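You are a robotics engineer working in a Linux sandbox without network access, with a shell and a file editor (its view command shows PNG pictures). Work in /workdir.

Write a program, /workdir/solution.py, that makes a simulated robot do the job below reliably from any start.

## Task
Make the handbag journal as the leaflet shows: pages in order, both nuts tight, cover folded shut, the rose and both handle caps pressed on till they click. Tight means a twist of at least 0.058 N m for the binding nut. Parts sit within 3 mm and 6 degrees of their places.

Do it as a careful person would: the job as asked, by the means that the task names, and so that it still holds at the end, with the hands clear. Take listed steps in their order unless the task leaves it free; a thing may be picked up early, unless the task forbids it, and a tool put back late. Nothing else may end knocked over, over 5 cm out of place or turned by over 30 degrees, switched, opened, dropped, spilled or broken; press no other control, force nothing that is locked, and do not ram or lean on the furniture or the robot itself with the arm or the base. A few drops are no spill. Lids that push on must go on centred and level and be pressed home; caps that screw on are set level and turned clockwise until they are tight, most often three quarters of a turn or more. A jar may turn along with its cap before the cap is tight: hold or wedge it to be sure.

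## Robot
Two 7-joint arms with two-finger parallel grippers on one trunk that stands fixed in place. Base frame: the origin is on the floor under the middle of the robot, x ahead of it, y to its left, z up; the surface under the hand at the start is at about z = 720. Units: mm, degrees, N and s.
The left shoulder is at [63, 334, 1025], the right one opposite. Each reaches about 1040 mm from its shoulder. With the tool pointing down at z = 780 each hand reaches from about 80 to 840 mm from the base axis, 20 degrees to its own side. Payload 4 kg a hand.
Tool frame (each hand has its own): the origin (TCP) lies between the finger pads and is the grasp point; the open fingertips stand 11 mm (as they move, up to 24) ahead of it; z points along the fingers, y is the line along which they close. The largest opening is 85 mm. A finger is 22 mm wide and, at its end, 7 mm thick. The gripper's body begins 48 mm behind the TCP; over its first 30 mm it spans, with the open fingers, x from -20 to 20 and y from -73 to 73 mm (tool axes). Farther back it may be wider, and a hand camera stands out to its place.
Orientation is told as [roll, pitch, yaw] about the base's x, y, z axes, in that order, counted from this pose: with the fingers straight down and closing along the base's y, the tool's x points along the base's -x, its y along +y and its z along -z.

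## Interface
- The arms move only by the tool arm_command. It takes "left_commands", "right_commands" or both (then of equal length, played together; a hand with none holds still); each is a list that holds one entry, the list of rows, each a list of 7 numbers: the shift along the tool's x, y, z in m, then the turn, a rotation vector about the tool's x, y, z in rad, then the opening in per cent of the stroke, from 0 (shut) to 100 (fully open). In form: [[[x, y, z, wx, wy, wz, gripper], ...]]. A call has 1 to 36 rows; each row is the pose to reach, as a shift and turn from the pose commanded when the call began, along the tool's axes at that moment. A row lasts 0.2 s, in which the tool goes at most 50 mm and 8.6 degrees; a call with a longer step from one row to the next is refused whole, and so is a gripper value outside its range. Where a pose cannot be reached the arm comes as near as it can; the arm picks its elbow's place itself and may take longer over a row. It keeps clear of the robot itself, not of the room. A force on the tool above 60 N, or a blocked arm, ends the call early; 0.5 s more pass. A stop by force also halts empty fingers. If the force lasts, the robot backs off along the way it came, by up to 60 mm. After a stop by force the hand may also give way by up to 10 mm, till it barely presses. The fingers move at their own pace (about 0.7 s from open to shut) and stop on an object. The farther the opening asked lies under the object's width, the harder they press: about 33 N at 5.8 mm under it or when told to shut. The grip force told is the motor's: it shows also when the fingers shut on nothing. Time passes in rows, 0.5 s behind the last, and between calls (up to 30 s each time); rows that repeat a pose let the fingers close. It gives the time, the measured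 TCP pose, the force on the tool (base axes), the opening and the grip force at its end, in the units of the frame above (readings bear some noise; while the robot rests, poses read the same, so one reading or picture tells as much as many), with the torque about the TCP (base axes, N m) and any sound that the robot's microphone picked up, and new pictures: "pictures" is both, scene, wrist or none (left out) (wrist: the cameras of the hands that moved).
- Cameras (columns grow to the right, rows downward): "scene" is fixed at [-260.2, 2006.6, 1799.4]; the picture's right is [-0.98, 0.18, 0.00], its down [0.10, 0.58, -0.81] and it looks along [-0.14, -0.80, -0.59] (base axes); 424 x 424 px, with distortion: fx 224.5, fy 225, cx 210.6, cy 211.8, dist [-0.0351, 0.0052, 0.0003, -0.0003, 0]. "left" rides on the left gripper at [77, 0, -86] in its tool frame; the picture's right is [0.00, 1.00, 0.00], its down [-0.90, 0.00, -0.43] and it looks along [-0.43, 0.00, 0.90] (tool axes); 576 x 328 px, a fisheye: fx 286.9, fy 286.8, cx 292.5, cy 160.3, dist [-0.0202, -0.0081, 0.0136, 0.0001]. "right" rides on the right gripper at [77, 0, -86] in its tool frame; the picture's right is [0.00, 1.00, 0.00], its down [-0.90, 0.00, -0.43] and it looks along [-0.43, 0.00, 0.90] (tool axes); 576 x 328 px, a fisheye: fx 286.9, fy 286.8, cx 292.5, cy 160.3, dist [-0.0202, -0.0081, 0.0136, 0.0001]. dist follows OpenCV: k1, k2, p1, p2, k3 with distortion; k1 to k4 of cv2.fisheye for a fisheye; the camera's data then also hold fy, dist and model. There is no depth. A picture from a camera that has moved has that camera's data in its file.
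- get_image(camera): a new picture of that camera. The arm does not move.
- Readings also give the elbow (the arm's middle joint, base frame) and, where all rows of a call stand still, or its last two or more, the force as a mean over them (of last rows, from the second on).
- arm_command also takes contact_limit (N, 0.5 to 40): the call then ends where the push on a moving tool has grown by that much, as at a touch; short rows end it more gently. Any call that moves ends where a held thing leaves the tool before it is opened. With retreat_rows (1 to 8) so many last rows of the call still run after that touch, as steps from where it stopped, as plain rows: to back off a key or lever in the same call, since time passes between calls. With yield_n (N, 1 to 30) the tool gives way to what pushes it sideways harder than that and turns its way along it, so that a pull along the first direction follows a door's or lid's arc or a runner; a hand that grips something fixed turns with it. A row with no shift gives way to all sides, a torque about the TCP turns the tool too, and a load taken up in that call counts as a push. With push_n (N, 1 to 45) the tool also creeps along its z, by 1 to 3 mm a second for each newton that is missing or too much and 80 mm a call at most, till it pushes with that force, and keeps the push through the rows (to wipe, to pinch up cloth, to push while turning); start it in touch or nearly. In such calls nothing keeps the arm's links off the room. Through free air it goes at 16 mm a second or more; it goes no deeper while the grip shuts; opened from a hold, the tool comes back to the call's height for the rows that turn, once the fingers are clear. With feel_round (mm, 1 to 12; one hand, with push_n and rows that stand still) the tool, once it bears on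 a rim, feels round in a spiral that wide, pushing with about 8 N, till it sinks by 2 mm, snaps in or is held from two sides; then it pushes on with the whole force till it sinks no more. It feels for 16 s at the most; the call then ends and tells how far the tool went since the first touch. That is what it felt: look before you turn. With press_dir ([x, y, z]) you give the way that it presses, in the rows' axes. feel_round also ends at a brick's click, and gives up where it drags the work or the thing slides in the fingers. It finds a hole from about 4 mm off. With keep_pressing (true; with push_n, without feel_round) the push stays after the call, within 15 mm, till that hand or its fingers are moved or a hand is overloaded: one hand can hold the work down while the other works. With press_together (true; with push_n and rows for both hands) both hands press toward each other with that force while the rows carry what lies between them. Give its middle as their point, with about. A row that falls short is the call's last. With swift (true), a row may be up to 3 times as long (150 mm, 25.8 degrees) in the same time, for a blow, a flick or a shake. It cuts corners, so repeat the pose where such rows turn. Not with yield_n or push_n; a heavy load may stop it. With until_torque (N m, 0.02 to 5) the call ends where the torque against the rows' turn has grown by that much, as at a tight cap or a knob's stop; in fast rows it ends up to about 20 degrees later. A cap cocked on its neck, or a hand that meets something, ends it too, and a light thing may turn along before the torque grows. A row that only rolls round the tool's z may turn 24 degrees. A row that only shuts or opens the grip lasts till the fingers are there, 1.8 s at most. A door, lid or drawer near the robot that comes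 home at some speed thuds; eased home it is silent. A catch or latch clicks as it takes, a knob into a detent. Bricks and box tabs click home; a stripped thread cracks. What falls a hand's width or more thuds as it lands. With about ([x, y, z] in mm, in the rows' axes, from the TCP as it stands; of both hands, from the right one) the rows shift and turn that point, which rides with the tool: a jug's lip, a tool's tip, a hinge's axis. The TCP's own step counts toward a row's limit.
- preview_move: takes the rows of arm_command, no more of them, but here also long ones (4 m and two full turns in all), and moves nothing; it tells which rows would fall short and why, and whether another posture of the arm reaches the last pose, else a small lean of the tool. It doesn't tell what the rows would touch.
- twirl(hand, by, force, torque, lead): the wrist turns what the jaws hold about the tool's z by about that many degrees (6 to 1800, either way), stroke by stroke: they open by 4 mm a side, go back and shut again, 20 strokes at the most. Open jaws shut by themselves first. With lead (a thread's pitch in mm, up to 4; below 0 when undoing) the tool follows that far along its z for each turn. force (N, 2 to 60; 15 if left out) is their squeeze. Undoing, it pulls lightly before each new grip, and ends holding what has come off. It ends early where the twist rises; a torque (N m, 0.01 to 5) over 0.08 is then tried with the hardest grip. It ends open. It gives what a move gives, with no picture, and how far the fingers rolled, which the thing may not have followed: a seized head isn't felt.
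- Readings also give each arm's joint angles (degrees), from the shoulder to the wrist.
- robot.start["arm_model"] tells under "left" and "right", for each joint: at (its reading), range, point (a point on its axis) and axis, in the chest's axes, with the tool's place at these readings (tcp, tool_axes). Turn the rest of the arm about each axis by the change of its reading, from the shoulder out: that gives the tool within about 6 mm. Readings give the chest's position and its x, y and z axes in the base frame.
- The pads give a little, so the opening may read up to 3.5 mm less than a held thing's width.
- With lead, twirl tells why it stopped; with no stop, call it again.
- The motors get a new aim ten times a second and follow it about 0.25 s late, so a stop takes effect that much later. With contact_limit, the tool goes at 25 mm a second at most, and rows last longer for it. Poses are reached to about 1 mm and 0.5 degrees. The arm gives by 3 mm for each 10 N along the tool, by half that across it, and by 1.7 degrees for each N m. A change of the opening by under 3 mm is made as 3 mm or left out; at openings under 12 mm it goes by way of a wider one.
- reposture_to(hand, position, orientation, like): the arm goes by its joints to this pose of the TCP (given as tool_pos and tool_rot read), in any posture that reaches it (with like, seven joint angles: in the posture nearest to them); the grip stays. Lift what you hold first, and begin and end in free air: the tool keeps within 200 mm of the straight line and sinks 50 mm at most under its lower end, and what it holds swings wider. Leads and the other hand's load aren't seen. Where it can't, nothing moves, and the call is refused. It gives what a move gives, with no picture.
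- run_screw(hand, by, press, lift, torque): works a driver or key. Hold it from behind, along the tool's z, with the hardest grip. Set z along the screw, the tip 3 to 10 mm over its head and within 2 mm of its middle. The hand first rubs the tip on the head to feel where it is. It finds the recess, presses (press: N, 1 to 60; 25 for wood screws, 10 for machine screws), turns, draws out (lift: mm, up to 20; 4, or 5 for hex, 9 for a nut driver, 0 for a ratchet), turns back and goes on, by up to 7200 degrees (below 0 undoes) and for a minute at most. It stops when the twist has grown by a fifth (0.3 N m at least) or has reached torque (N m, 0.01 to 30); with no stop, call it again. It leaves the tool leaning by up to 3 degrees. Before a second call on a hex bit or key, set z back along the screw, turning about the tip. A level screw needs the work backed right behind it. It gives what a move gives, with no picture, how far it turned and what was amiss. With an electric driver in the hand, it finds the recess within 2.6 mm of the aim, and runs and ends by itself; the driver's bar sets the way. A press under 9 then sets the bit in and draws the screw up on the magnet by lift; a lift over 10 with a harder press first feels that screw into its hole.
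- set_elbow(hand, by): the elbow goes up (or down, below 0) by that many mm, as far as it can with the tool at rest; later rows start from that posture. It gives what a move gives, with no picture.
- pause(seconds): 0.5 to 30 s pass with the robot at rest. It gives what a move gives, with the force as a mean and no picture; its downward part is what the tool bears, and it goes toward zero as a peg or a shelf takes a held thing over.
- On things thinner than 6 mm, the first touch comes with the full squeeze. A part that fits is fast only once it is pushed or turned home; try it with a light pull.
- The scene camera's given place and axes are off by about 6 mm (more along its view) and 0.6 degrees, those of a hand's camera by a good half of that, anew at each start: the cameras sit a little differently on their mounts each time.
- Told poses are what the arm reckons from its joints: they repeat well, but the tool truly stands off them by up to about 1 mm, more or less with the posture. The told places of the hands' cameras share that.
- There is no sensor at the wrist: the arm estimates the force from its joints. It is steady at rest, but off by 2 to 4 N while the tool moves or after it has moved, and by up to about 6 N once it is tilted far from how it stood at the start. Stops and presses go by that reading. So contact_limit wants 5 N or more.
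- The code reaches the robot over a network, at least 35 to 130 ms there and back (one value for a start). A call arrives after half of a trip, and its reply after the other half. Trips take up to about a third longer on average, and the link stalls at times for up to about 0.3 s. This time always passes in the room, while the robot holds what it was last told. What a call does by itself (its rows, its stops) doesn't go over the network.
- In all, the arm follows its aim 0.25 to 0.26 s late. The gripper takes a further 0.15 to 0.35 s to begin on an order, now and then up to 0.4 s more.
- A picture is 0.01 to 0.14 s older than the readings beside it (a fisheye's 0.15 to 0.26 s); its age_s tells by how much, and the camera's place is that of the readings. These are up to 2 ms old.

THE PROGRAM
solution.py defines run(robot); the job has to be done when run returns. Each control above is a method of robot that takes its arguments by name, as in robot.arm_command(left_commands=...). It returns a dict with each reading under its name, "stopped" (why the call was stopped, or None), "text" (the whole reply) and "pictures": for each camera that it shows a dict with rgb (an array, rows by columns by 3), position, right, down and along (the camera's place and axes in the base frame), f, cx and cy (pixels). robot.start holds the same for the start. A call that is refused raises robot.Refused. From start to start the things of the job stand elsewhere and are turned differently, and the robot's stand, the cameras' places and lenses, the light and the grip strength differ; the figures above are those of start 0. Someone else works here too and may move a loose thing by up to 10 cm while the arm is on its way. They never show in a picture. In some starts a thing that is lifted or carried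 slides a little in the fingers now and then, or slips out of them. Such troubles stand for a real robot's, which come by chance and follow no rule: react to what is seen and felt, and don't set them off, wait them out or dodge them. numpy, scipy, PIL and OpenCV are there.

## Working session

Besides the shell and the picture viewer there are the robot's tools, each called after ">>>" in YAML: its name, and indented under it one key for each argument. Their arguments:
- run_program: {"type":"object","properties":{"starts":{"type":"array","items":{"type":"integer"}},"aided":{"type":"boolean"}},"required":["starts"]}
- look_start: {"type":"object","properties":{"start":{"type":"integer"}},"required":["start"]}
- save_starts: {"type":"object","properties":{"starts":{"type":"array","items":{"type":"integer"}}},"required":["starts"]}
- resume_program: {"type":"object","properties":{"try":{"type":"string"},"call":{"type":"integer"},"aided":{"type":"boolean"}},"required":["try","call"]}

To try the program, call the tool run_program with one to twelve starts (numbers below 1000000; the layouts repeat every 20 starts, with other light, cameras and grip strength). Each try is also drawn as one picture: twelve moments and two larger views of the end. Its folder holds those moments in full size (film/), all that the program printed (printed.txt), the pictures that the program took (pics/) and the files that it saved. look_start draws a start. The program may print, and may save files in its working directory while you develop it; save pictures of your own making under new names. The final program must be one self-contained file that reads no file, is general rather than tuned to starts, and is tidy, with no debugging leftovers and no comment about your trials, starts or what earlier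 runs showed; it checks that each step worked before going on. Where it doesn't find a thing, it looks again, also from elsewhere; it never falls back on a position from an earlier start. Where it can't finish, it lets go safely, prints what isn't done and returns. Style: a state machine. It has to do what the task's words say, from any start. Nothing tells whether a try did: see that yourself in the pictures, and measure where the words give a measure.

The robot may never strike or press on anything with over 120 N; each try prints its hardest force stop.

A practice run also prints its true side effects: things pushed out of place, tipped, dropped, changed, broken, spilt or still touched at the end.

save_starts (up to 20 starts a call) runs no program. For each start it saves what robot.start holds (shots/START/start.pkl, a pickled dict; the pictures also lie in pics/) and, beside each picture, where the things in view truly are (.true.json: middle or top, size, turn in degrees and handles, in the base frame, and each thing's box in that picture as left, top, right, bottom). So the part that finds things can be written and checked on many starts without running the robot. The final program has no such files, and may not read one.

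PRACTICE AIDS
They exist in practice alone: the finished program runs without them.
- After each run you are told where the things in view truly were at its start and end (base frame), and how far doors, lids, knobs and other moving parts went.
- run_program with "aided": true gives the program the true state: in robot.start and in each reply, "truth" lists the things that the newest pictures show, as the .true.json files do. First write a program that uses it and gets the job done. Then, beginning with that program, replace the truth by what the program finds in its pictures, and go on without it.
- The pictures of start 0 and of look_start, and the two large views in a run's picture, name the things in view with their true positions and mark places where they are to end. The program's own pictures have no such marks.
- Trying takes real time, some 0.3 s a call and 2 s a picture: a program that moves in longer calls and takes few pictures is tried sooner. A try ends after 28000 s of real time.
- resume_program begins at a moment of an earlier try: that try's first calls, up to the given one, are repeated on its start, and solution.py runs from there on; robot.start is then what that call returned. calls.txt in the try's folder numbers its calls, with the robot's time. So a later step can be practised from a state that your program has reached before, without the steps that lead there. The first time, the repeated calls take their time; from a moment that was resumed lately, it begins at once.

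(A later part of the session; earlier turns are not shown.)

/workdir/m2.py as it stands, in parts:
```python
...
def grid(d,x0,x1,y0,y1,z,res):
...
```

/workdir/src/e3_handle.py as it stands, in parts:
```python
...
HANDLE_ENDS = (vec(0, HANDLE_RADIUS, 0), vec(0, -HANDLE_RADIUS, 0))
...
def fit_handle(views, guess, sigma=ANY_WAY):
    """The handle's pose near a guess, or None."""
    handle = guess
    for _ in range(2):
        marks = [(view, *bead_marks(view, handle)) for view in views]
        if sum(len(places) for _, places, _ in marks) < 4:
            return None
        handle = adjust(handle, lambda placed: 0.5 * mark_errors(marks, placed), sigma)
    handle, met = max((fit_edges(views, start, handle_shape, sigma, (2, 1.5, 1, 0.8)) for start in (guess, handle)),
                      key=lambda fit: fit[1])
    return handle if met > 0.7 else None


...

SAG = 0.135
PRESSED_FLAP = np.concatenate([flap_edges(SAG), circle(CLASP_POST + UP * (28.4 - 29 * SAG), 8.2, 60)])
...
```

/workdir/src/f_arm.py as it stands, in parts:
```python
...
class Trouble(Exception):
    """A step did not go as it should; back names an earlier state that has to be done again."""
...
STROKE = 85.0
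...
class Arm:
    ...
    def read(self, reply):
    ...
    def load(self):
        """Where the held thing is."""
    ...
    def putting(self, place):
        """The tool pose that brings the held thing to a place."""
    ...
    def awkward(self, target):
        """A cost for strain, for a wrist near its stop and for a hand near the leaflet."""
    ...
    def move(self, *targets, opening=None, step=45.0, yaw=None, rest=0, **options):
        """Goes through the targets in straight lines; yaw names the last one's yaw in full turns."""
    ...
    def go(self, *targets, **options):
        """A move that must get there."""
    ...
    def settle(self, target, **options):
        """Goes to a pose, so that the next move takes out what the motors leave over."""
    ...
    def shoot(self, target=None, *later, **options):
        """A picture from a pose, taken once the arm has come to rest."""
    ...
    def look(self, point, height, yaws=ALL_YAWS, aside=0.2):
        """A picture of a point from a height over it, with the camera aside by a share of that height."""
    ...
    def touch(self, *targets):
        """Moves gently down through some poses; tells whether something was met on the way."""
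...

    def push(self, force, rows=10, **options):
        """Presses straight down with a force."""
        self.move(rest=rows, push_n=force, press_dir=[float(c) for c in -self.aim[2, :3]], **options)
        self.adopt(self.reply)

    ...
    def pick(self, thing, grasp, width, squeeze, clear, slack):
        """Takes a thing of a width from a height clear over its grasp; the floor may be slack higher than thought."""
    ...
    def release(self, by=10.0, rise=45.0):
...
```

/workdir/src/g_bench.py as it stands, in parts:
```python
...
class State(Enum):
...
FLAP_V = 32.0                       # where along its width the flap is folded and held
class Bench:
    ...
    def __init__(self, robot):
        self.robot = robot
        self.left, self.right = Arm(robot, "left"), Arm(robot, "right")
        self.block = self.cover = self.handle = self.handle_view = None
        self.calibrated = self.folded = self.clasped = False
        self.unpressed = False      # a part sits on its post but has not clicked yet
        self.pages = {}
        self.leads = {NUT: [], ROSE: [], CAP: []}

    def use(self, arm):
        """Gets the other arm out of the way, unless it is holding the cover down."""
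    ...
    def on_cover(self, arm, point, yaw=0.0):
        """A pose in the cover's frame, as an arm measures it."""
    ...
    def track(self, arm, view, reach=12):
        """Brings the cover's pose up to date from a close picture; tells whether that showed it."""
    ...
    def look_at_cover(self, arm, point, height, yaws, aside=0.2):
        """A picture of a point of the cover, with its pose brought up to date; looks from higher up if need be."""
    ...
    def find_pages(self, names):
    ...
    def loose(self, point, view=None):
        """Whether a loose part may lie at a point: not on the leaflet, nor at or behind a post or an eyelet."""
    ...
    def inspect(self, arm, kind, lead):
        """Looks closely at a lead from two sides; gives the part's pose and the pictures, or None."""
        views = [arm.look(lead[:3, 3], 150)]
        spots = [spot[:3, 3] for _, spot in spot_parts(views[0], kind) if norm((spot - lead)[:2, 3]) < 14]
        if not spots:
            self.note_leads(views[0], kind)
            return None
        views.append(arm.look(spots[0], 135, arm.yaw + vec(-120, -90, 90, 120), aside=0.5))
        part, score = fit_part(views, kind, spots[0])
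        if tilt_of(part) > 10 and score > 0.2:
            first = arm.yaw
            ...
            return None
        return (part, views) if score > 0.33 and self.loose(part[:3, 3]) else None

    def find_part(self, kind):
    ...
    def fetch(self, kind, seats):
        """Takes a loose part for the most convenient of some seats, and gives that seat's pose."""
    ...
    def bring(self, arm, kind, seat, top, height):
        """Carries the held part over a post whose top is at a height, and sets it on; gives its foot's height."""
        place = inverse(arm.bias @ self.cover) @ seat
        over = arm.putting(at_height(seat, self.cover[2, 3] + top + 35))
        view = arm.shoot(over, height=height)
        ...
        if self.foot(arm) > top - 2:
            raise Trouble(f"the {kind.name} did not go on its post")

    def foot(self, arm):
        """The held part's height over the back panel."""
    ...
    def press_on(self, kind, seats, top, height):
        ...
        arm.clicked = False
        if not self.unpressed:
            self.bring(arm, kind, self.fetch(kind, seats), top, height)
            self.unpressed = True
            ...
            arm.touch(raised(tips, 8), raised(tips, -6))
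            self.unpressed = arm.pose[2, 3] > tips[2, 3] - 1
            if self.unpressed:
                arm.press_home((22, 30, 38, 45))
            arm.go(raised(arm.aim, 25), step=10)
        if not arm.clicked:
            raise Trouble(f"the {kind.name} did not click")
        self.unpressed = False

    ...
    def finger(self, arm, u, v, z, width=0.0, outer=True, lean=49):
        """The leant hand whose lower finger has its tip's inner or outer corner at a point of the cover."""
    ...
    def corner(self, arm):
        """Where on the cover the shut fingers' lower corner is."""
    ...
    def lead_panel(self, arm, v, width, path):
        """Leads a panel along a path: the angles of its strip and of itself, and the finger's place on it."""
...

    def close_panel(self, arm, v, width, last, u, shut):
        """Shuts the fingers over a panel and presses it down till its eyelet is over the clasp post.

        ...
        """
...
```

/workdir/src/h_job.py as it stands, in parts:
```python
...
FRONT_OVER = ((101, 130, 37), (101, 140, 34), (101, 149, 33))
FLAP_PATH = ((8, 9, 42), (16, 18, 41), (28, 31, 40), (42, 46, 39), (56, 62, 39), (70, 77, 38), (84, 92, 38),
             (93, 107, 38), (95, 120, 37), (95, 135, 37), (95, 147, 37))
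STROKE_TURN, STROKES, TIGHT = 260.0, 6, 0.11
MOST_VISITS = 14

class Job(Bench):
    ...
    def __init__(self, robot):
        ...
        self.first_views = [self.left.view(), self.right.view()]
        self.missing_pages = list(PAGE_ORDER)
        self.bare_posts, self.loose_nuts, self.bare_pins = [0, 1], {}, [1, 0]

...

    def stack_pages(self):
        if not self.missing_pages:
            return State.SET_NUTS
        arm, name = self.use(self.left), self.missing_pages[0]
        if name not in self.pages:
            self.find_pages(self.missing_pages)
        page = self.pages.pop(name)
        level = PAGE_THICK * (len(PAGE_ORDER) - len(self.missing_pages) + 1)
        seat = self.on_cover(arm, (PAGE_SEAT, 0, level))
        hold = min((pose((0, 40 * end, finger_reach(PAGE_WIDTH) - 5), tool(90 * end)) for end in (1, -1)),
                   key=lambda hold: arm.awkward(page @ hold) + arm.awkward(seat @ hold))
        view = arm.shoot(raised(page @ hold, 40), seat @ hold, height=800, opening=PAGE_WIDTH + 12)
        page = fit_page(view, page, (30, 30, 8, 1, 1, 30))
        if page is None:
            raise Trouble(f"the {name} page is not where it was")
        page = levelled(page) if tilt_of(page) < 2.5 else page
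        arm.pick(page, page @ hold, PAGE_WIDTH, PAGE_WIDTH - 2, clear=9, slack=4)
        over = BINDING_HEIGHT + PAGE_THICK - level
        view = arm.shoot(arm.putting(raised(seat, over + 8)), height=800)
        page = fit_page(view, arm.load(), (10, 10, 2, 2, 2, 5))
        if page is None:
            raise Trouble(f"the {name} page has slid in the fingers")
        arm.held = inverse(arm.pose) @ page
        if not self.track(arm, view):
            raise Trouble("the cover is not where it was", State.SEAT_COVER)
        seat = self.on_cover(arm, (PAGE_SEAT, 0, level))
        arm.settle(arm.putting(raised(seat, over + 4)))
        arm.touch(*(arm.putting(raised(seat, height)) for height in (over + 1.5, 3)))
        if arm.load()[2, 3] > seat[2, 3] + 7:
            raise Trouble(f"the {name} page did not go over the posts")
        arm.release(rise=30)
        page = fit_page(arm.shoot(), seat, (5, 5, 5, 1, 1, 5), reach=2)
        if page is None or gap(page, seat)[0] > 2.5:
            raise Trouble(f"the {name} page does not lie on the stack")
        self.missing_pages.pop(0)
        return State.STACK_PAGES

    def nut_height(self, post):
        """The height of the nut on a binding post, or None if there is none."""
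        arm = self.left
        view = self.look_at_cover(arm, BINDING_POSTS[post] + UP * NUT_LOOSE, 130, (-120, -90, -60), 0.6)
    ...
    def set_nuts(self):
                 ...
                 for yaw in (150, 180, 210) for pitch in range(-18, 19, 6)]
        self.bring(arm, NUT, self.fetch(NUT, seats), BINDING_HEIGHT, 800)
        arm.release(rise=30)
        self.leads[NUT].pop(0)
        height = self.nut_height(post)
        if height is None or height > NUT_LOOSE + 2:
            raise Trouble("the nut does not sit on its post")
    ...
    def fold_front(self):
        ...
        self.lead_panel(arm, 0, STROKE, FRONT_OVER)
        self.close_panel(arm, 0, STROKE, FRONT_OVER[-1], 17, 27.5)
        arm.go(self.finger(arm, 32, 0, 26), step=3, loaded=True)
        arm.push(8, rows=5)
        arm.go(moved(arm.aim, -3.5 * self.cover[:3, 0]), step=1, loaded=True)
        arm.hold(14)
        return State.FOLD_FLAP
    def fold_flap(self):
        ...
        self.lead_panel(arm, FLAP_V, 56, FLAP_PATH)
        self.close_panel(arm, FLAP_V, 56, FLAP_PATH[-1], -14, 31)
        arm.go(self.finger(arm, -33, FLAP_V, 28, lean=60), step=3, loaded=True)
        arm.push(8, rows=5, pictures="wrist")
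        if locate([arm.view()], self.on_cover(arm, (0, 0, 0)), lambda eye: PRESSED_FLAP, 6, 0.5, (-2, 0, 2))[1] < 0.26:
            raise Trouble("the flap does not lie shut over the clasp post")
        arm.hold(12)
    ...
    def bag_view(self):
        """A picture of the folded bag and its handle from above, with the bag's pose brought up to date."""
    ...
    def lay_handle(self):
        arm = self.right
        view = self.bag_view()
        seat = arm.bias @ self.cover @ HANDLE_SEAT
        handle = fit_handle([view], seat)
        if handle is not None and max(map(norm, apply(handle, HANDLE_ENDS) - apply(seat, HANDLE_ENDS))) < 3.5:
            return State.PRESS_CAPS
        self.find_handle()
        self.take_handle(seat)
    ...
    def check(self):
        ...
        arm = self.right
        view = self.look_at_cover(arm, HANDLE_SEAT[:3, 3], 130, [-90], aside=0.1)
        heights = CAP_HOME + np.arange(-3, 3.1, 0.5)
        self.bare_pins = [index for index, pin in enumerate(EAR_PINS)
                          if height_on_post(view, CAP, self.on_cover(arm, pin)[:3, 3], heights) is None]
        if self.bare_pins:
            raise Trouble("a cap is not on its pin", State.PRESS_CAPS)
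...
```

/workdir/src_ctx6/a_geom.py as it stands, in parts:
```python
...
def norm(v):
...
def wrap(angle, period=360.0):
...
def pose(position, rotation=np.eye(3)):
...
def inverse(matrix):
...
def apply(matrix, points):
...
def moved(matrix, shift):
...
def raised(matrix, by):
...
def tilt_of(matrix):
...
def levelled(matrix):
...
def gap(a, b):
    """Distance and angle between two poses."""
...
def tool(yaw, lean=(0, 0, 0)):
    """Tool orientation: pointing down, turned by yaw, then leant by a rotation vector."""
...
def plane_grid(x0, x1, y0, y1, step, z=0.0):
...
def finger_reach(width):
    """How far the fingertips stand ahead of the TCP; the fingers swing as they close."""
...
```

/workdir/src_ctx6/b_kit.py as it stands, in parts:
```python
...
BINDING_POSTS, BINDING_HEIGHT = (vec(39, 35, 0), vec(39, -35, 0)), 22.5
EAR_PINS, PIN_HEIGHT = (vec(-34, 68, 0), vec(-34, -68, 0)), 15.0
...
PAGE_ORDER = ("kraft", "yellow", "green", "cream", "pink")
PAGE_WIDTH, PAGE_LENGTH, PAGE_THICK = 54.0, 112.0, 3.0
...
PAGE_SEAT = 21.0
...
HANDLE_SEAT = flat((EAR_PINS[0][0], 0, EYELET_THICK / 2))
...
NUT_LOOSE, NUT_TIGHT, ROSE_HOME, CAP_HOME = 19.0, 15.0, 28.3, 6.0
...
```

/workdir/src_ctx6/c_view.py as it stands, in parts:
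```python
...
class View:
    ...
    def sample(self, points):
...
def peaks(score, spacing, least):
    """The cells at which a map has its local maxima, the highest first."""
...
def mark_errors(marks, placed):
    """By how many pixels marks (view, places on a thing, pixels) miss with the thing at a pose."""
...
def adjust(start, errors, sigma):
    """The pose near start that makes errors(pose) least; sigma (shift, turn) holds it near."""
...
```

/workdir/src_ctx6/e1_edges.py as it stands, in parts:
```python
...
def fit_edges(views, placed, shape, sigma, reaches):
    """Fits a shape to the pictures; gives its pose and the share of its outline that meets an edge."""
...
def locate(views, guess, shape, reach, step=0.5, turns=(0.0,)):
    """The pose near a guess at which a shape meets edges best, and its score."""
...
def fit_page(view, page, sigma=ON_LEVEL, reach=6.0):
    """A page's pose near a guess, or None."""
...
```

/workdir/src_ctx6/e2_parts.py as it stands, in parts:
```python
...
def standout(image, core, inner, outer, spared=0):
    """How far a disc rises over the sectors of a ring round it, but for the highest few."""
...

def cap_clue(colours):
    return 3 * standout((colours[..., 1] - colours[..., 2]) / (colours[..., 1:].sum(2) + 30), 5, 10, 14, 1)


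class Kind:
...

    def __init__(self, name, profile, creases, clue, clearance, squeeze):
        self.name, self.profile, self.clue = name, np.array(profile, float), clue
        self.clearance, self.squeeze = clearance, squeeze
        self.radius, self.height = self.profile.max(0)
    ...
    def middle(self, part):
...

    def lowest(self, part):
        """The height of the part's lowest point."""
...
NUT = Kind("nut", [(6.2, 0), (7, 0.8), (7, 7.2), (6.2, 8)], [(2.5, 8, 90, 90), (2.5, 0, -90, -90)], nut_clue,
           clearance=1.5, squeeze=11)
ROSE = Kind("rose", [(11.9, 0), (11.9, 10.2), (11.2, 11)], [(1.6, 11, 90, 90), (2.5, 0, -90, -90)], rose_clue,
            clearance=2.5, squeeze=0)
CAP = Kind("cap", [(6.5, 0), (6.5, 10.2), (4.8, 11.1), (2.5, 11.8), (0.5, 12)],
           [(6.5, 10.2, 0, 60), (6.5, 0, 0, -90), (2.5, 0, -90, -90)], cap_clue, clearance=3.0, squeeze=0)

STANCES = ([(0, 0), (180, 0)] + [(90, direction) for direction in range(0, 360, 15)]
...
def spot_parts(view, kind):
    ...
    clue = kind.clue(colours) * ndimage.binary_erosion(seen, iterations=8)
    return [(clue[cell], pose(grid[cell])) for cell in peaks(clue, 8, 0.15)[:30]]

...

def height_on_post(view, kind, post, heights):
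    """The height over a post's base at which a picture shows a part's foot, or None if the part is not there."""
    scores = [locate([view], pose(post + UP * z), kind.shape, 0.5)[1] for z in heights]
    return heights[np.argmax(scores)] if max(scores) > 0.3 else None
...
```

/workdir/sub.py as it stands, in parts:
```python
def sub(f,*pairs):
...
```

```bash
cd /workdir && python3 - <<'E'
from sub import sub
sub('src/e3_handle.py',('SAG = 0.135','SAG = 0.12'),
('''        if sum(len(places) for _, places, _ in marks) < 4:
            return None
        handle = adjust(handle, lambda placed: 0.5 * mark_errors(marks, placed), sigma)
    handle, met = max((fit_edges(views, start, handle_shape, sigma, (2, 1.5, 1, 0.8)) for start in (guess, handle)),
                      key=lambda fit: fit[1])
    return handle if met > 0.7 else None
''','''        if sum(len(places) for _, places, _ in marks) > 1:
            handle = adjust(handle, lambda placed: 0.5 * mark_errors(marks, placed), sigma)
    handle, met = max((fit_edges(views, start, handle_shape, sigma, (2, 1.5, 1, 0.8)) for start in (guess, handle)),
                      key=lambda fit: fit[1])
    return handle if met > 0.7 and locate(views, handle, handle_shape, 0.5)[1] > 0.18 else None
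'''))
sub('src/e2_parts.py',
('''def cap_clue(colours):
    return 3 * standout((colours[..., 1] - colours[..., 2]) / (colours[..., 1:].sum(2) + 30), 5, 10, 14, 1)
''','''def goldness(colours):
    return (colours[..., 1] - colours[..., 2]) / (colours[..., 1:].sum(-1) + 30)


def cap_clue(colours):
    return 3 * standout(goldness(colours), 5, 10, 14, 1)
'''),
('''creases, clue, clearance, squeeze):
        self.name, self.profile, self.clue = name, np.array(profile, float), clue
''','''creases, clue, golden, clearance, squeeze):
        self.name, self.profile, self.clue, self.golden = name, np.array(profile, float), clue, golden
'''),
('''    def lowest(self, part):''','''    def suits(self, view, point):
        """Whether a picture shows this kind's colour at a point."""
        colours, _ = view.sample(point + plane_grid(-4, 4, -4, 4, 1) @ view.frame[:3, :3].T)
        return (goldness(colours.mean((0, 1))) > 0.14) == self.golden

    def lowest(self, part):'''),
('           clearance=1.5, squeeze=11)','           golden=False, clearance=1.5, squeeze=11)'),
('            clearance=2.5, squeeze=0)','            golden=False, clearance=2.5, squeeze=0)'),
('(2.5, 0, -90, -90)], cap_clue, clearance=3.0, squeeze=0)','(2.5, 0, -90, -90)], cap_clue,\n           golden=True, clearance=3.0, squeeze=0)'),
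('for cell in peaks(clue, 8, 0.15)[:30]]','for cell in peaks(clue, 8, 0.15)[:30] if kind.suits(view, grid[cell])]'),
('''def height_on_post(view, kind, post, heights):''','''def height_on_post(view, kind, post, heights, reach=0.5):'''),
('kind.shape, 0.5)[1] for z in heights]','kind.shape, reach)[1] for z in heights]'))
sub('src/f_arm.py',
('''    def push(self, force, rows=10, **options):
        """Presses straight down with a force."""
        self.move(rest=rows, push_n=force, press_dir=[float(c) for c in -self.aim[2, :3]], **options)
''','''    def push(self, force, *shifts, rows=10, **options):
        """Presses straight down with a force, and wipes through some shifts from where the tool is."""
        self.move(*(moved(self.aim, shift) for shift in shifts), step=1.5, rest=rows, push_n=force,
                  press_dir=[float(c) for c in -self.aim[2, :3]], **options)
'''))
s=open('src/g_bench.py').read()
i=s.index('    def close_panel(')
s=s[:i]+'''    def close_panel(self, arm, v, width, last, height, places):
        """Shuts the fingers over a panel, comes down on it from a height, and wipes along it through some places.

        The strip leans in too far as it is led; the wipe draws the panel back till its eyelet drops over the post.
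        """
        for opening in np.linspace(width, 0, int(width / 25) + 2)[1:]:
            self.lead_panel(arm, v, opening, [last])
        arm.go(self.finger(arm, places[0], v, height), step=3)
        if not arm.touch(self.finger(arm, places[0], v, 19)):
            raise Trouble("the panel did not come along")
        arm.push(7, rows=3)
        arm.push(9, *((u - self.corner(arm)[0]) * self.cover[:3, 0] for u in places[1:]), rows=4)

'''
open('src/g_bench.py','w').write(s)
sub('src/g_bench.py',
('''        return (part, views) if score > 0.33 and self.loose(part[:3, 3]) else None
''','''        return (part, views) if score > 0.33 and kind.suits(views[0], kind.middle(part)) and self.loose(part[:3, 3]) else None
'''),
('''        if not self.unpressed:
            self.bring(''','''        if self.unpressed:
            self.look_at_cover(arm, apply(inverse(self.cover), seats[0][0][:3, 3]), 175, (-270, -90))
        else:
            self.bring('''))
sub('src/h_job.py',
('''        self.close_panel(arm, 0, STROKE, FRONT_OVER[-1], 17, 27.5)
        arm.go(self.finger(arm, 32, 0, 26), step=3, loaded=True)
        arm.push(8, rows=5)
        arm.go(moved(arm.aim, -3.5 * self.cover[:3, 0]), step=1, loaded=True)
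''','''        self.close_panel(arm, 0, STROKE, FRONT_OVER[-1], 40, (20, 34, 26))
        if self.corner(arm)[2] > 27:
            raise Trouble("the front panel's eyelet did not go over the clasp post")
'''),
('''        self.close_panel(arm, FLAP_V, 56, FLAP_PATH[-1], -14, 31)
        arm.go(self.finger(arm, -33, FLAP_V, 28, lean=60), step=3, loaded=True)
        arm.push(8, rows=5, pictures="wrist")
        if locate([arm.view()], self.on_cover(arm, (0, 0, 0)), lambda eye: PRESSED_FLAP, 6, 0.5, (-2, 0, 2))[1] < 0.26:
''','''        self.close_panel(arm, FLAP_V, 56, FLAP_PATH[-1], 44, (-14, -36, -33))
        arm.go(self.finger(arm, *self.corner(arm), lean=60), loaded=True, rest=2, pictures="wrist")
        if locate([arm.view()], self.on_cover(arm, (0, 0, 0)), lambda eye: PRESSED_FLAP, 8, 0.5, (-2, 0, 2))[1] < 0.25:
'''),
('''        if handle is not None and max(map(norm, apply(handle, HANDLE_ENDS) - apply(seat, HANDLE_ENDS))) < 3.5:
            return State.PRESS_CAPS
''','''        if handle is not None and (abs(apply(handle, HANDLE_ENDS) - apply(seat, HANDLE_ENDS)) < (3.5, 3.5, 11.5)).all():
            return State.PRESS_CAPS
'''),
('''        view = self.look_at_cover(arm, HANDLE_SEAT[:3, 3], 130, [-90], aside=0.1)
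        heights = CAP_HOME + np.arange(-3, 3.1, 0.5)
        self.bare_pins = [index for index, pin in enumerate(EAR_PINS)
                          if height_on_post(view, CAP, self.on_cover(arm, pin)[:3, 3], heights) is None]
''','''        self.bag_view()
        for index, pin in enumerate(EAR_PINS):
            post = self.on_cover(arm, pin)[:3, 3]
            if height_on_post(arm.look(post, 135, [-270], aside=0.6), CAP, post, [CAP_HOME], 2.5) is None:
                self.bare_pins.append(index)
'''),
('''        self.missing_pages = list(PAGE_ORDER)
''','''        self.missing_pages, self.page_laid = list(PAGE_ORDER), False
'''),
('''        if name not in self.pages:
            self.find_pages(self.missing_pages)
        page = self.pages.pop(name)
        level = PAGE_THICK * (len(PAGE_ORDER) - len(self.missing_pages) + 1)
''','''        level = PAGE_THICK * (len(PAGE_ORDER) - len(self.missing_pages) + 1)
        if self.page_laid:
            return self.check_page(level)
        if name not in self.pages:
            self.find_pages(self.missing_pages)
        page = self.pages.pop(name)
'''),
('''        arm.release(rise=30)
        page = fit_page(arm.shoot(), seat, (5, 5, 5, 1, 1, 5), reach=2)
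        if page is None or gap(page, seat)[0] > 2.5:
            raise Trouble(f"the {name} page does not lie on the stack")
        self.missing_pages.pop(0)
        return State.STACK_PAGES
''','''        self.page_laid = True
        arm.release(rise=30)
        return State.STACK_PAGES

    def check_page(self, level):
        """Looks, from up to three sides, whether the page last let go lies on the posts at its level."""
        arm = self.left
        for turned in (0, 45, -45):
            yaws = [wrap(arm.yaw, 180) + turned + half for half in (0, 180)]
            view = self.look_at_cover(arm, (PAGE_SEAT, 0, level), 135, yaws, aside=0.25)
            seat = self.on_cover(arm, (PAGE_SEAT, 0, level))
            page = fit_page(view, seat, (5, 5, 5, 1, 1, 5), reach=2)
            if page is not None and gap(page, seat)[0] < 2.5:
                self.missing_pages.pop(0)
                self.page_laid = False
                return State.STACK_PAGES
        self.page_laid = False
        raise Trouble(f"the {self.missing_pages[0]} page does not lie on the stack")
'''))
E
grep -h "fit_page" runs/025_start*/log.txt | python3 -c "
import sys,re,numpy as np
d=[]
for l in sys.stdin:
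    m=re.findall(r'\[([-\d.]+), ([-\d.]+), ([-\d.]+)\]',l)
    if len(m)==2:
        a,b=np.array(m,float)
        if 737<a[2]<752 and a[0]>490: d.append(b-a)
d=np.array(d); print(len(d),d.mean(0),d.std(0),np.sort(np.linalg.norm(d,axis=1))[-6:])"
```

```text
37 [-0.04324324 -0.01081081  0.31621622] [0.45650881 0.62071614 0.28806298] [0.83066239 0.91104336 1.04880885 1.04880885 1.22065556 3.39116499]
```

```bash
cd /workdir && python3 - <<'E'
from sub import sub
s=open('src/h_job.py').read()
i=s.index('    def stack_pages(self):'); k=s.index('    def nut_height(')
s=s[:i]+'''    def stack_pages(self):
        if not self.missing_pages:
            return State.SET_NUTS
        name, level = self.missing_pages[0], PAGE_THICK * (len(PAGE_ORDER) - len(self.missing_pages) + 1)
        if not self.unchecked:
            self.lay_page(name, level)
        stacked = any(self.page_shows(level, self.left.yaw + turned) for turned in (0, -50))
        self.unchecked = False
        if not stacked:
            raise Trouble(f"the {name} page does not lie on the stack")
        self.missing_pages.pop(0)
        return State.STACK_PAGES

    def lay_page(self, name, level):
        """Takes a page by its long edges and threads it on the binding posts."""
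        arm = self.use(self.left)
        if name not in self.pages:
            self.find_pages(self.missing_pages)
        page = self.pages.pop(name)
        seat = self.on_cover(arm, (PAGE_SEAT, 0, level))
        hold = min((pose((0, 40 * end, finger_reach(PAGE_WIDTH) - 5), tool(90 * end)) for end in (1, -1)),
                   key=lambda hold: arm.awkward(page @ hold) + arm.awkward(seat @ hold))
        view = arm.shoot(raised(page @ hold, 40), seat @ hold, height=800, opening=PAGE_WIDTH + 12)
        page = fit_page(view, page, (30, 30, 8, 1, 1, 30))
        if page is None:
            raise Trouble(f"the {name} page is not where it was")
        page = levelled(page) if tilt_of(page) < 2.5 else page
        arm.pick(page, page @ hold, PAGE_WIDTH, PAGE_WIDTH - 2, clear=9, slack=4)
        self.unchecked = True
        over = BINDING_HEIGHT + PAGE_THICK - level
        view = arm.shoot(arm.putting(raised(seat, over + 8)), height=800)
        page = fit_page(view, arm.load(), (10, 10, 2, 2, 2, 5))
        if page is None:
            raise Trouble(f"the {name} page has slid in the fingers")
        arm.held = inverse(arm.pose) @ page
        if not self.track(arm, view):
            raise Trouble("the cover is not where it was", State.SEAT_COVER)
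        seat = self.on_cover(arm, (PAGE_SEAT, 0, level))
        arm.settle(arm.putting(raised(seat, over + 4)))
        arm.touch(*(arm.putting(raised(seat, height)) for height in (over + 1.5, 3)))
        if arm.load()[2, 3] > seat[2, 3] + 7:
            raise Trouble(f"the {name} page did not go over the posts")
        arm.release(rise=30)

    def page_shows(self, level, yaw):
        """Whether a picture with the hand at a yaw shows a page on the posts at a level."""
        view = self.look_at_cover(self.left, (PAGE_SEAT, 0, level), 135, [yaw], aside=0.25)
        seat = self.on_cover(self.left, (PAGE_SEAT, 0, level))
        page = fit_page(view, seat, (5, 5, 5, 1, 1, 5), reach=2)
        return page is not None and (abs(page - seat)[:3, 3] < (2.5, 2.5, PAGE_THICK / 2)).all()

'''+s[k:]
open('src/h_job.py','w').write(s)
sub('src/h_job.py',
('self.missing_pages, self.page_laid = list(PAGE_ORDER), False','self.missing_pages = list(PAGE_ORDER)'),
('MOST_VISITS = 14','MOST_VISITS = 20'),
('''        self.bring(arm, NUT, self.fetch(NUT, seats), BINDING_HEIGHT, 800)
        arm.release(rise=30)
        self.leads[NUT].pop(0)
        height = self.nut_height(post)
''','''        if not self.unchecked:
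            self.bring(arm, NUT, self.fetch(NUT, seats), BINDING_HEIGHT, 800)
            arm.release(rise=30)
        height = self.nut_height(post)
        self.unchecked = False
'''))
sub('src/g_bench.py',
('self.unpressed = False      # a part sits on its post but has not clicked yet','self.unchecked = False      # a part was carried toward its place, and may or may not be there'),
('''        place = inverse(arm.bias @ self.cover) @ seat
''','''        self.unchecked = True
        place = inverse(arm.bias @ self.cover) @ seat
'''),
('''            raise Trouble(f"the {kind.name} did not go on its post")
''','''            raise Trouble(f"the {kind.name} did not go on its post")
        self.leads[kind].pop(0)
'''),
('''        if self.unpressed:
            self.look_at_cover(arm, apply(inverse(self.cover), seats[0][0][:3, 3]), 175, (-270, -90))
        else:
            self.bring(arm, kind, self.fetch(kind, seats), top, height)
            self.unpressed = True
            self.leads[kind].pop(0)
''','''        if self.unchecked:
            self.look_at_cover(arm, HANDLE_SEAT[:3, 3], 175, [-90], aside=0.5 * arm.side)
        else:
            self.bring(arm, kind, self.fetch(kind, seats), top, height)
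'''),
('''            self.unpressed = arm.pose[2, 3] > tips[2, 3] - 1
            if self.unpressed:
''','''            self.unchecked = arm.pose[2, 3] > tips[2, 3] - 1
            if self.unchecked:
'''),
('''did not click")
        self.unpressed = False''','''did not click")
        self.unchecked = False'''))
E
sed -n '/def holds/,/holding and folding/p' src/g_bench.py
```

```text
    def holds(self, kind, seats):
        """The ways (cost, pose, hold) to hold a part at some seats, each a pose, a pitch and an offset."""
        arm = self.right if kind is CAP else self.left
        return [(arm.awkward(seat @ kind.hold(pitch, offset)) + abs(pitch) / 2, seat, kind.hold(pitch, offset))
                for seat, pitch, offset in seats]

    def fetch(self, kind, seats):
        """Takes a loose part for the most convenient of some seats, and gives that seat's pose."""
        for _ in range(5):
            part, views = self.find_part(kind)
            if tilt_of(part) < 10:
                break
            self.restage(kind, part, views)
        else:
            raise Trouble(f"the {kind.name} would not stand upright")
        arm = self.arm_for(kind)
        grid, busy = clutter(views[0], part[2, 3] + 3)
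        turns = [flat(part[:3, 3], yaw) for yaw in ALL_YAWS]
        fouling = [self.fouling(grid, busy, kind.radius, turned @ kind.hold(0, 0)) for turned in turns]
        options = [(cost + foul + arm.awkward(turned @ hold)
                    + abs(arm.winding(turned @ hold) - arm.winding(seat @ hold)) / 60, turned, hold, seat)
                   for cost, seat, hold in self.holds(kind, seats) for turned, foul in zip(turns, fouling)]
        _, part, hold, seat = min(options, key=lambda option: option[0])
        self.take_part(arm, kind, part, views, part @ hold)
        return seat

    def bring(self, arm, kind, seat, top, height):
        """Carries the held part over a post whose top is at a height, and sets it on; gives its foot's height."""
        self.unchecked = True
        place = inverse(arm.bias @ self.cover) @ seat
        over = arm.putting(at_height(seat, self.cover[2, 3] + top + 35))
        view = arm.shoot(over, height=height)
        part = fit_held(view, kind, arm.load())
        if part is None or abs(np.dot((part - arm.load())[:3, 3], arm.pose[:3, 0])) > 1.5:
            raise Trouble(f"the {kind.name} has slid in the fingers")
        arm.held = inverse(arm.pose) @ part
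        if not self.track(arm, view):
            self.look_at_cover(arm, place[:3, 3], 170, arm.yaw + vec(-30, 0, 30))
            arm.travel(over, height=height)
        base = arm.bias @ self.cover @ at_height(place, 0)
        arm.settle(arm.putting(raised(base, top + 5)), step=15)
        arm.touch(*(arm.putting(raised(base, height)) for height in (top + 2, place[2, 3] - 0.5)))
        if top - 2 < self.foot(arm) < top + 2:
            arm.push(9, feel_round=2.5)
            arm.push(3)
        if self.foot(arm) > top - 2:
            raise Trouble(f"the {kind.name} did not go on its post")
        self.leads[kind].pop(0)

    def foot(self, arm):
        """The held part's height over the back panel."""
        return apply(inverse(arm.bias @ self.cover) @ arm.load(), (0, 0, 0))[2]

    def press_on(self, kind, seats, top, height):
        """Sets a part on its post and presses till it clicks: in the fingers first, then from on top."""
        arm = self.arm_for(kind)
        arm.clicked = False
        if self.unchecked:
            self.look_at_cover(arm, HANDLE_SEAT[:3, 3], 175, [-90], aside=0.5 * arm.side)
        else:
            self.bring(arm, kind, self.fetch(kind, seats), top, height)
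            arm.press_home((12, 19, 25))
            arm.release(6, rise=kind.height + 12)
        if not arm.clicked:
            _, seat, hold = min(self.holds(kind, seats), key=lambda option: option[0])
            tips = raised(seat @ hold, (finger_reach(0) - apply(inverse(hold), UP * kind.height)[2]) / -hold[2, 2])
            arm.travel(raised(tips, 14), height=height, opening=0)
            arm.settle(raised(tips, 10))
            arm.touch(raised(tips, 8), raised(tips, -6))
            self.unchecked = arm.pose[2, 3] > tips[2, 3] - 1
            if self.unchecked:
                arm.press_home((22, 30, 38, 45))
            arm.go(raised(arm.aim, 25), step=10)
        if not arm.clicked:
            raise Trouble(f"the {kind.name} did not click")
        self.unchecked = False

    # -- holding and folding the cover
```

```bash
cd /workdir && ls && wc -l src/*.py && cat mk.sh opt.py tr.py res.py
```

```text
ba.py
base.py
cal6.npy
cal6_0.npy
cal6_1.npy
cam.py
cover_ortho.png
data.py
dbg.py
dev.py
e1.py
e2.py
e3.py
e4.py
e5.py
e6.py
e7.py
fake.py
lg.sh
m1.py
m2.py
m3.py
mk.sh
mont.py
opt.py
pics
res.py
rl.py
runs
shots
solution.py
src
src_ctx3
src_ctx4
src_ctx5
src_ctx6
start0
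sub.py
t.py
t1.py
t10.py
t2.py
t3.py
t4.py
t5.py
t6.py
t7.py
t8.py
t9.py
tab.py
tr.py
view
x1.py
x2.py
  135 src/a_geom.py
   48 src/b_kit.py
  156 src/c_view.py
  135 src/d_cover.py
  169 src/e1_edges.py
  130 src/e2_parts.py
  108 src/e3_handle.py
  262 src/f_arm.py
  412 src/g_bench.py
  331 src/h_job.py
 1886 total
#!/bin/bash
cat "$@" > solution.py

import os
START=int(os.getcwd().split('start')[-1].split('_')[0])
if START in (0,11,18,14,2): SKIP=("SET_NUTS","TIGHTEN_NUTS")
LIMIT={"FOLD_FRONT":2,"FOLD_FLAP":2,"CHECK":1}
peeking('close_panel')


import time, functools, pickle
T0=time.time()
np.set_printoptions(suppress=True,linewidth=200,precision=2)
def P(m): return None if m is None else (m[:3,3].round(1).tolist(),round(yaw_of(m),1),round(tilt_of(m),1))
def extra(r): return '|'.join(l for l in r['text'].split('\n') if l.strip() and not l.startswith(('left_','right_','time_s','chest','left joints','right joints','pictures','picture')))
class Log:
    f=open('log.txt','w'); t=0; n=0; pics=[]
def log(*a):
    print(f'[{Log.n} {Log.t:.0f}s]',*a,file=Log.f,flush=True)
def S(x):
    if isinstance(x,np.ndarray): return P(x) if x.shape==(4,4) else x.round(2).tolist() if x.size<12 else '..'
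    if isinstance(x,(tuple,list)): return [S(y) for y in x[:6]]
    if isinstance(x,(float,np.floating)): return round(float(x),2)
    if isinstance(x,View): return f'V{getattr(x,"n","")}'
    if isinstance(x,(Kind,Arm)): return x.name
    if callable(x): return 'f'
    return x
def traced(name,nargs=0,depth=[0]):
    fn=globals()[name]
    @functools.wraps(fn)
    def w(*a,**k):
        depth[0]+=1
        try: r=fn(*a,**k)
        finally: depth[0]-=1
        if depth[0]==0 or name=='fit_edges' and Log.top: log('  ',name,*S(a[:nargs]),'->',S(r))
        return r
    globals()[name]=w
Log.top=False
for n,k in (('spot_cover',1),('spot_block',1),('fit_cover',2),('calibrate',0),('fit_page',2),('spot_pages',1),('spot_handle',1),('fit_handle',2),('fit_bag',2),('fit_part',3),('height_on_post',2),('locate',2),('fit_held',3),('fit_edges',1)): traced(n,k)
def method(cls,name,after=None):
    fn=getattr(cls,name)
    def w(self,*a,**k):
        r=fn(self,*a,**k)
        log('  ',getattr(self,'name',''),name,*S(a[:2]),'->',S(r),*(after(self,*a) if after else ()))
        return r
    setattr(cls,name,w)
def st(a,*_): return P(a.pose),'w',a.width,'F',a.reply[a.name+'_wrist_force'],'q',[int(q) for q in a.joints]
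for n in('touch','push','pick','grip','roll'): method(Arm,n,st)
for n in('foot','corner'): method(Bench,n)
_nl=Bench.note_leads
def note_leads(self,view,kind):
    global locate
    keep=locate; locate=locate.__wrapped__
    _nl(self,view,kind); locate=keep
    log('   leads',kind.name,S(view),[(round(float(q),2),int(p[0,3]),int(p[1,3])) for q,p in self.leads[kind][:6]])
Bench.note_leads=note_leads
_view=Arm.view
def view(self):
    v=_view(self); v.n=Log.n; Log.pics.append((Log.n,self.name,self.correction.copy(),self.width,list(v.picture["position"]),self.pose)); return v
Arm.view=view
class Spy:
    def __init__(self,robot): self.robot=robot; self.start=robot.start; self.Refused=robot.Refused
    def __getattr__(self,name):
        def call(**k):
            try: r=getattr(self.robot,name)(**k)
            except self.robot.Refused as e: log('REFUSED',name,e); raise
            Log.n+=1; Log.t=r.get('time_s',Log.t); e=extra(r)
            if e and 'changed by as much as was asked' not in e or 'sound' in e: log('   !',name,e[:330])
            return r
        return call
def snapshot(job):
    d={k:v for k,v in job.__dict__.items() if k not in('robot','left','right','leads','first_views','handle_view')}
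    d['leads']={k.name:v for k,v in job.leads.items()}
    for a in(job.left,job.right): d[a.name]={k:v for k,v in a.__dict__.items() if k not in('robot','reply')}
    return pickle.dumps(d)
STOP=None; SKIP=(); SNAPS={}
for s in list(State)[:-1]:
    def wrapstate(s,fn):
        def w(self):
            if STOP and list(State).index(s)>=list(State).index(State[STOP]): return State.DONE
            if s.name in SKIP: return list(State)[list(State).index(s)+1]
            print(f'{s.name[:9]}@{Log.n}',end=' '); log('==',s.name,'real',int(time.time()-T0))
            SNAPS[Log.n]=(s.name,snapshot(self)); pickle.dump({'snaps':SNAPS,'pics':Log.pics},open('snaps.pkl','wb'))
            try: return fn(self)
            except Exception as e: log('XX',type(e).__name__,e); raise
        return w
    setattr(Job,s.name.lower(),wrapstate(s,getattr(Job,s.name.lower())))
_run=run
def run(robot):
    try: _run(Spy(robot))
    finally:
        pickle.dump({'snaps':SNAPS,'pics':Log.pics},open('snaps.pkl','wb')); print('end',Log.n,Log.t,'real',int(time.time()-T0))

RESUME=None
_init=Job.__init__
def init(self,robot):
    if RESUME is None: return _init(self,robot)
    class R0: start=pickle.load(open(f'/workdir/shots/{START%20}/start.pkl','rb'))
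    _init(self,R0); self.robot=robot
    name,d=pickle.load(open(f'/workdir/runs/{RESUME[0]}/snaps.pkl','rb'))['snaps'][RESUME[1]]; Log.n=RESUME[1]
    for k,v in pickle.loads(d).items():
        if k in('left','right'):
            a=getattr(self,k); a.__dict__.update(v); a.robot=robot; a.read(robot.start)
        elif k=='leads': self.leads={kk:v[kk.name] for kk in (NUT,ROSE,CAP)}
        else: setattr(self,k,v)
    Job.survey=lambda self: State[name]
Job.__init__=init
class Quit(BaseException): pass
LIMIT={}; SEEN=Counter(); TMAX=1700
_rec=Job.recover
def recover(self,everything=False):
    if not everything:
        st=SNAPS[max(SNAPS)][0]; SEEN[st]+=1
        if SEEN[st]>=LIMIT.get(st,3) or Log.t>TMAX: peek(self,'quit'); raise Quit
    _rec(self,everything)
Job.recover=recover
def peek(job,tag):
    for h in('left','right'):
        try: cv2.imwrite(f'peek_{Log.n:03d}_{tag}_{h}.jpg',np.asarray(job.robot.get_image(camera=h)['pictures'][h]['rgb'],np.uint8)[...,::-1])
        except Exception as e: log('peek',e)
def peeking(*names):
    for n in names:
        def mk(n,fn):
            def w(self,*a,**k):
                r=fn(self,*a,**k); log('  ',n,'done',st(self.left),st(self.right)); peek(self,n); return r
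            return w
        setattr(Job,n,mk(n,getattr(Job,n)))
_run2=run
def run(robot):
    try: _run2(robot)
    except Quit: print('QUIT')
```

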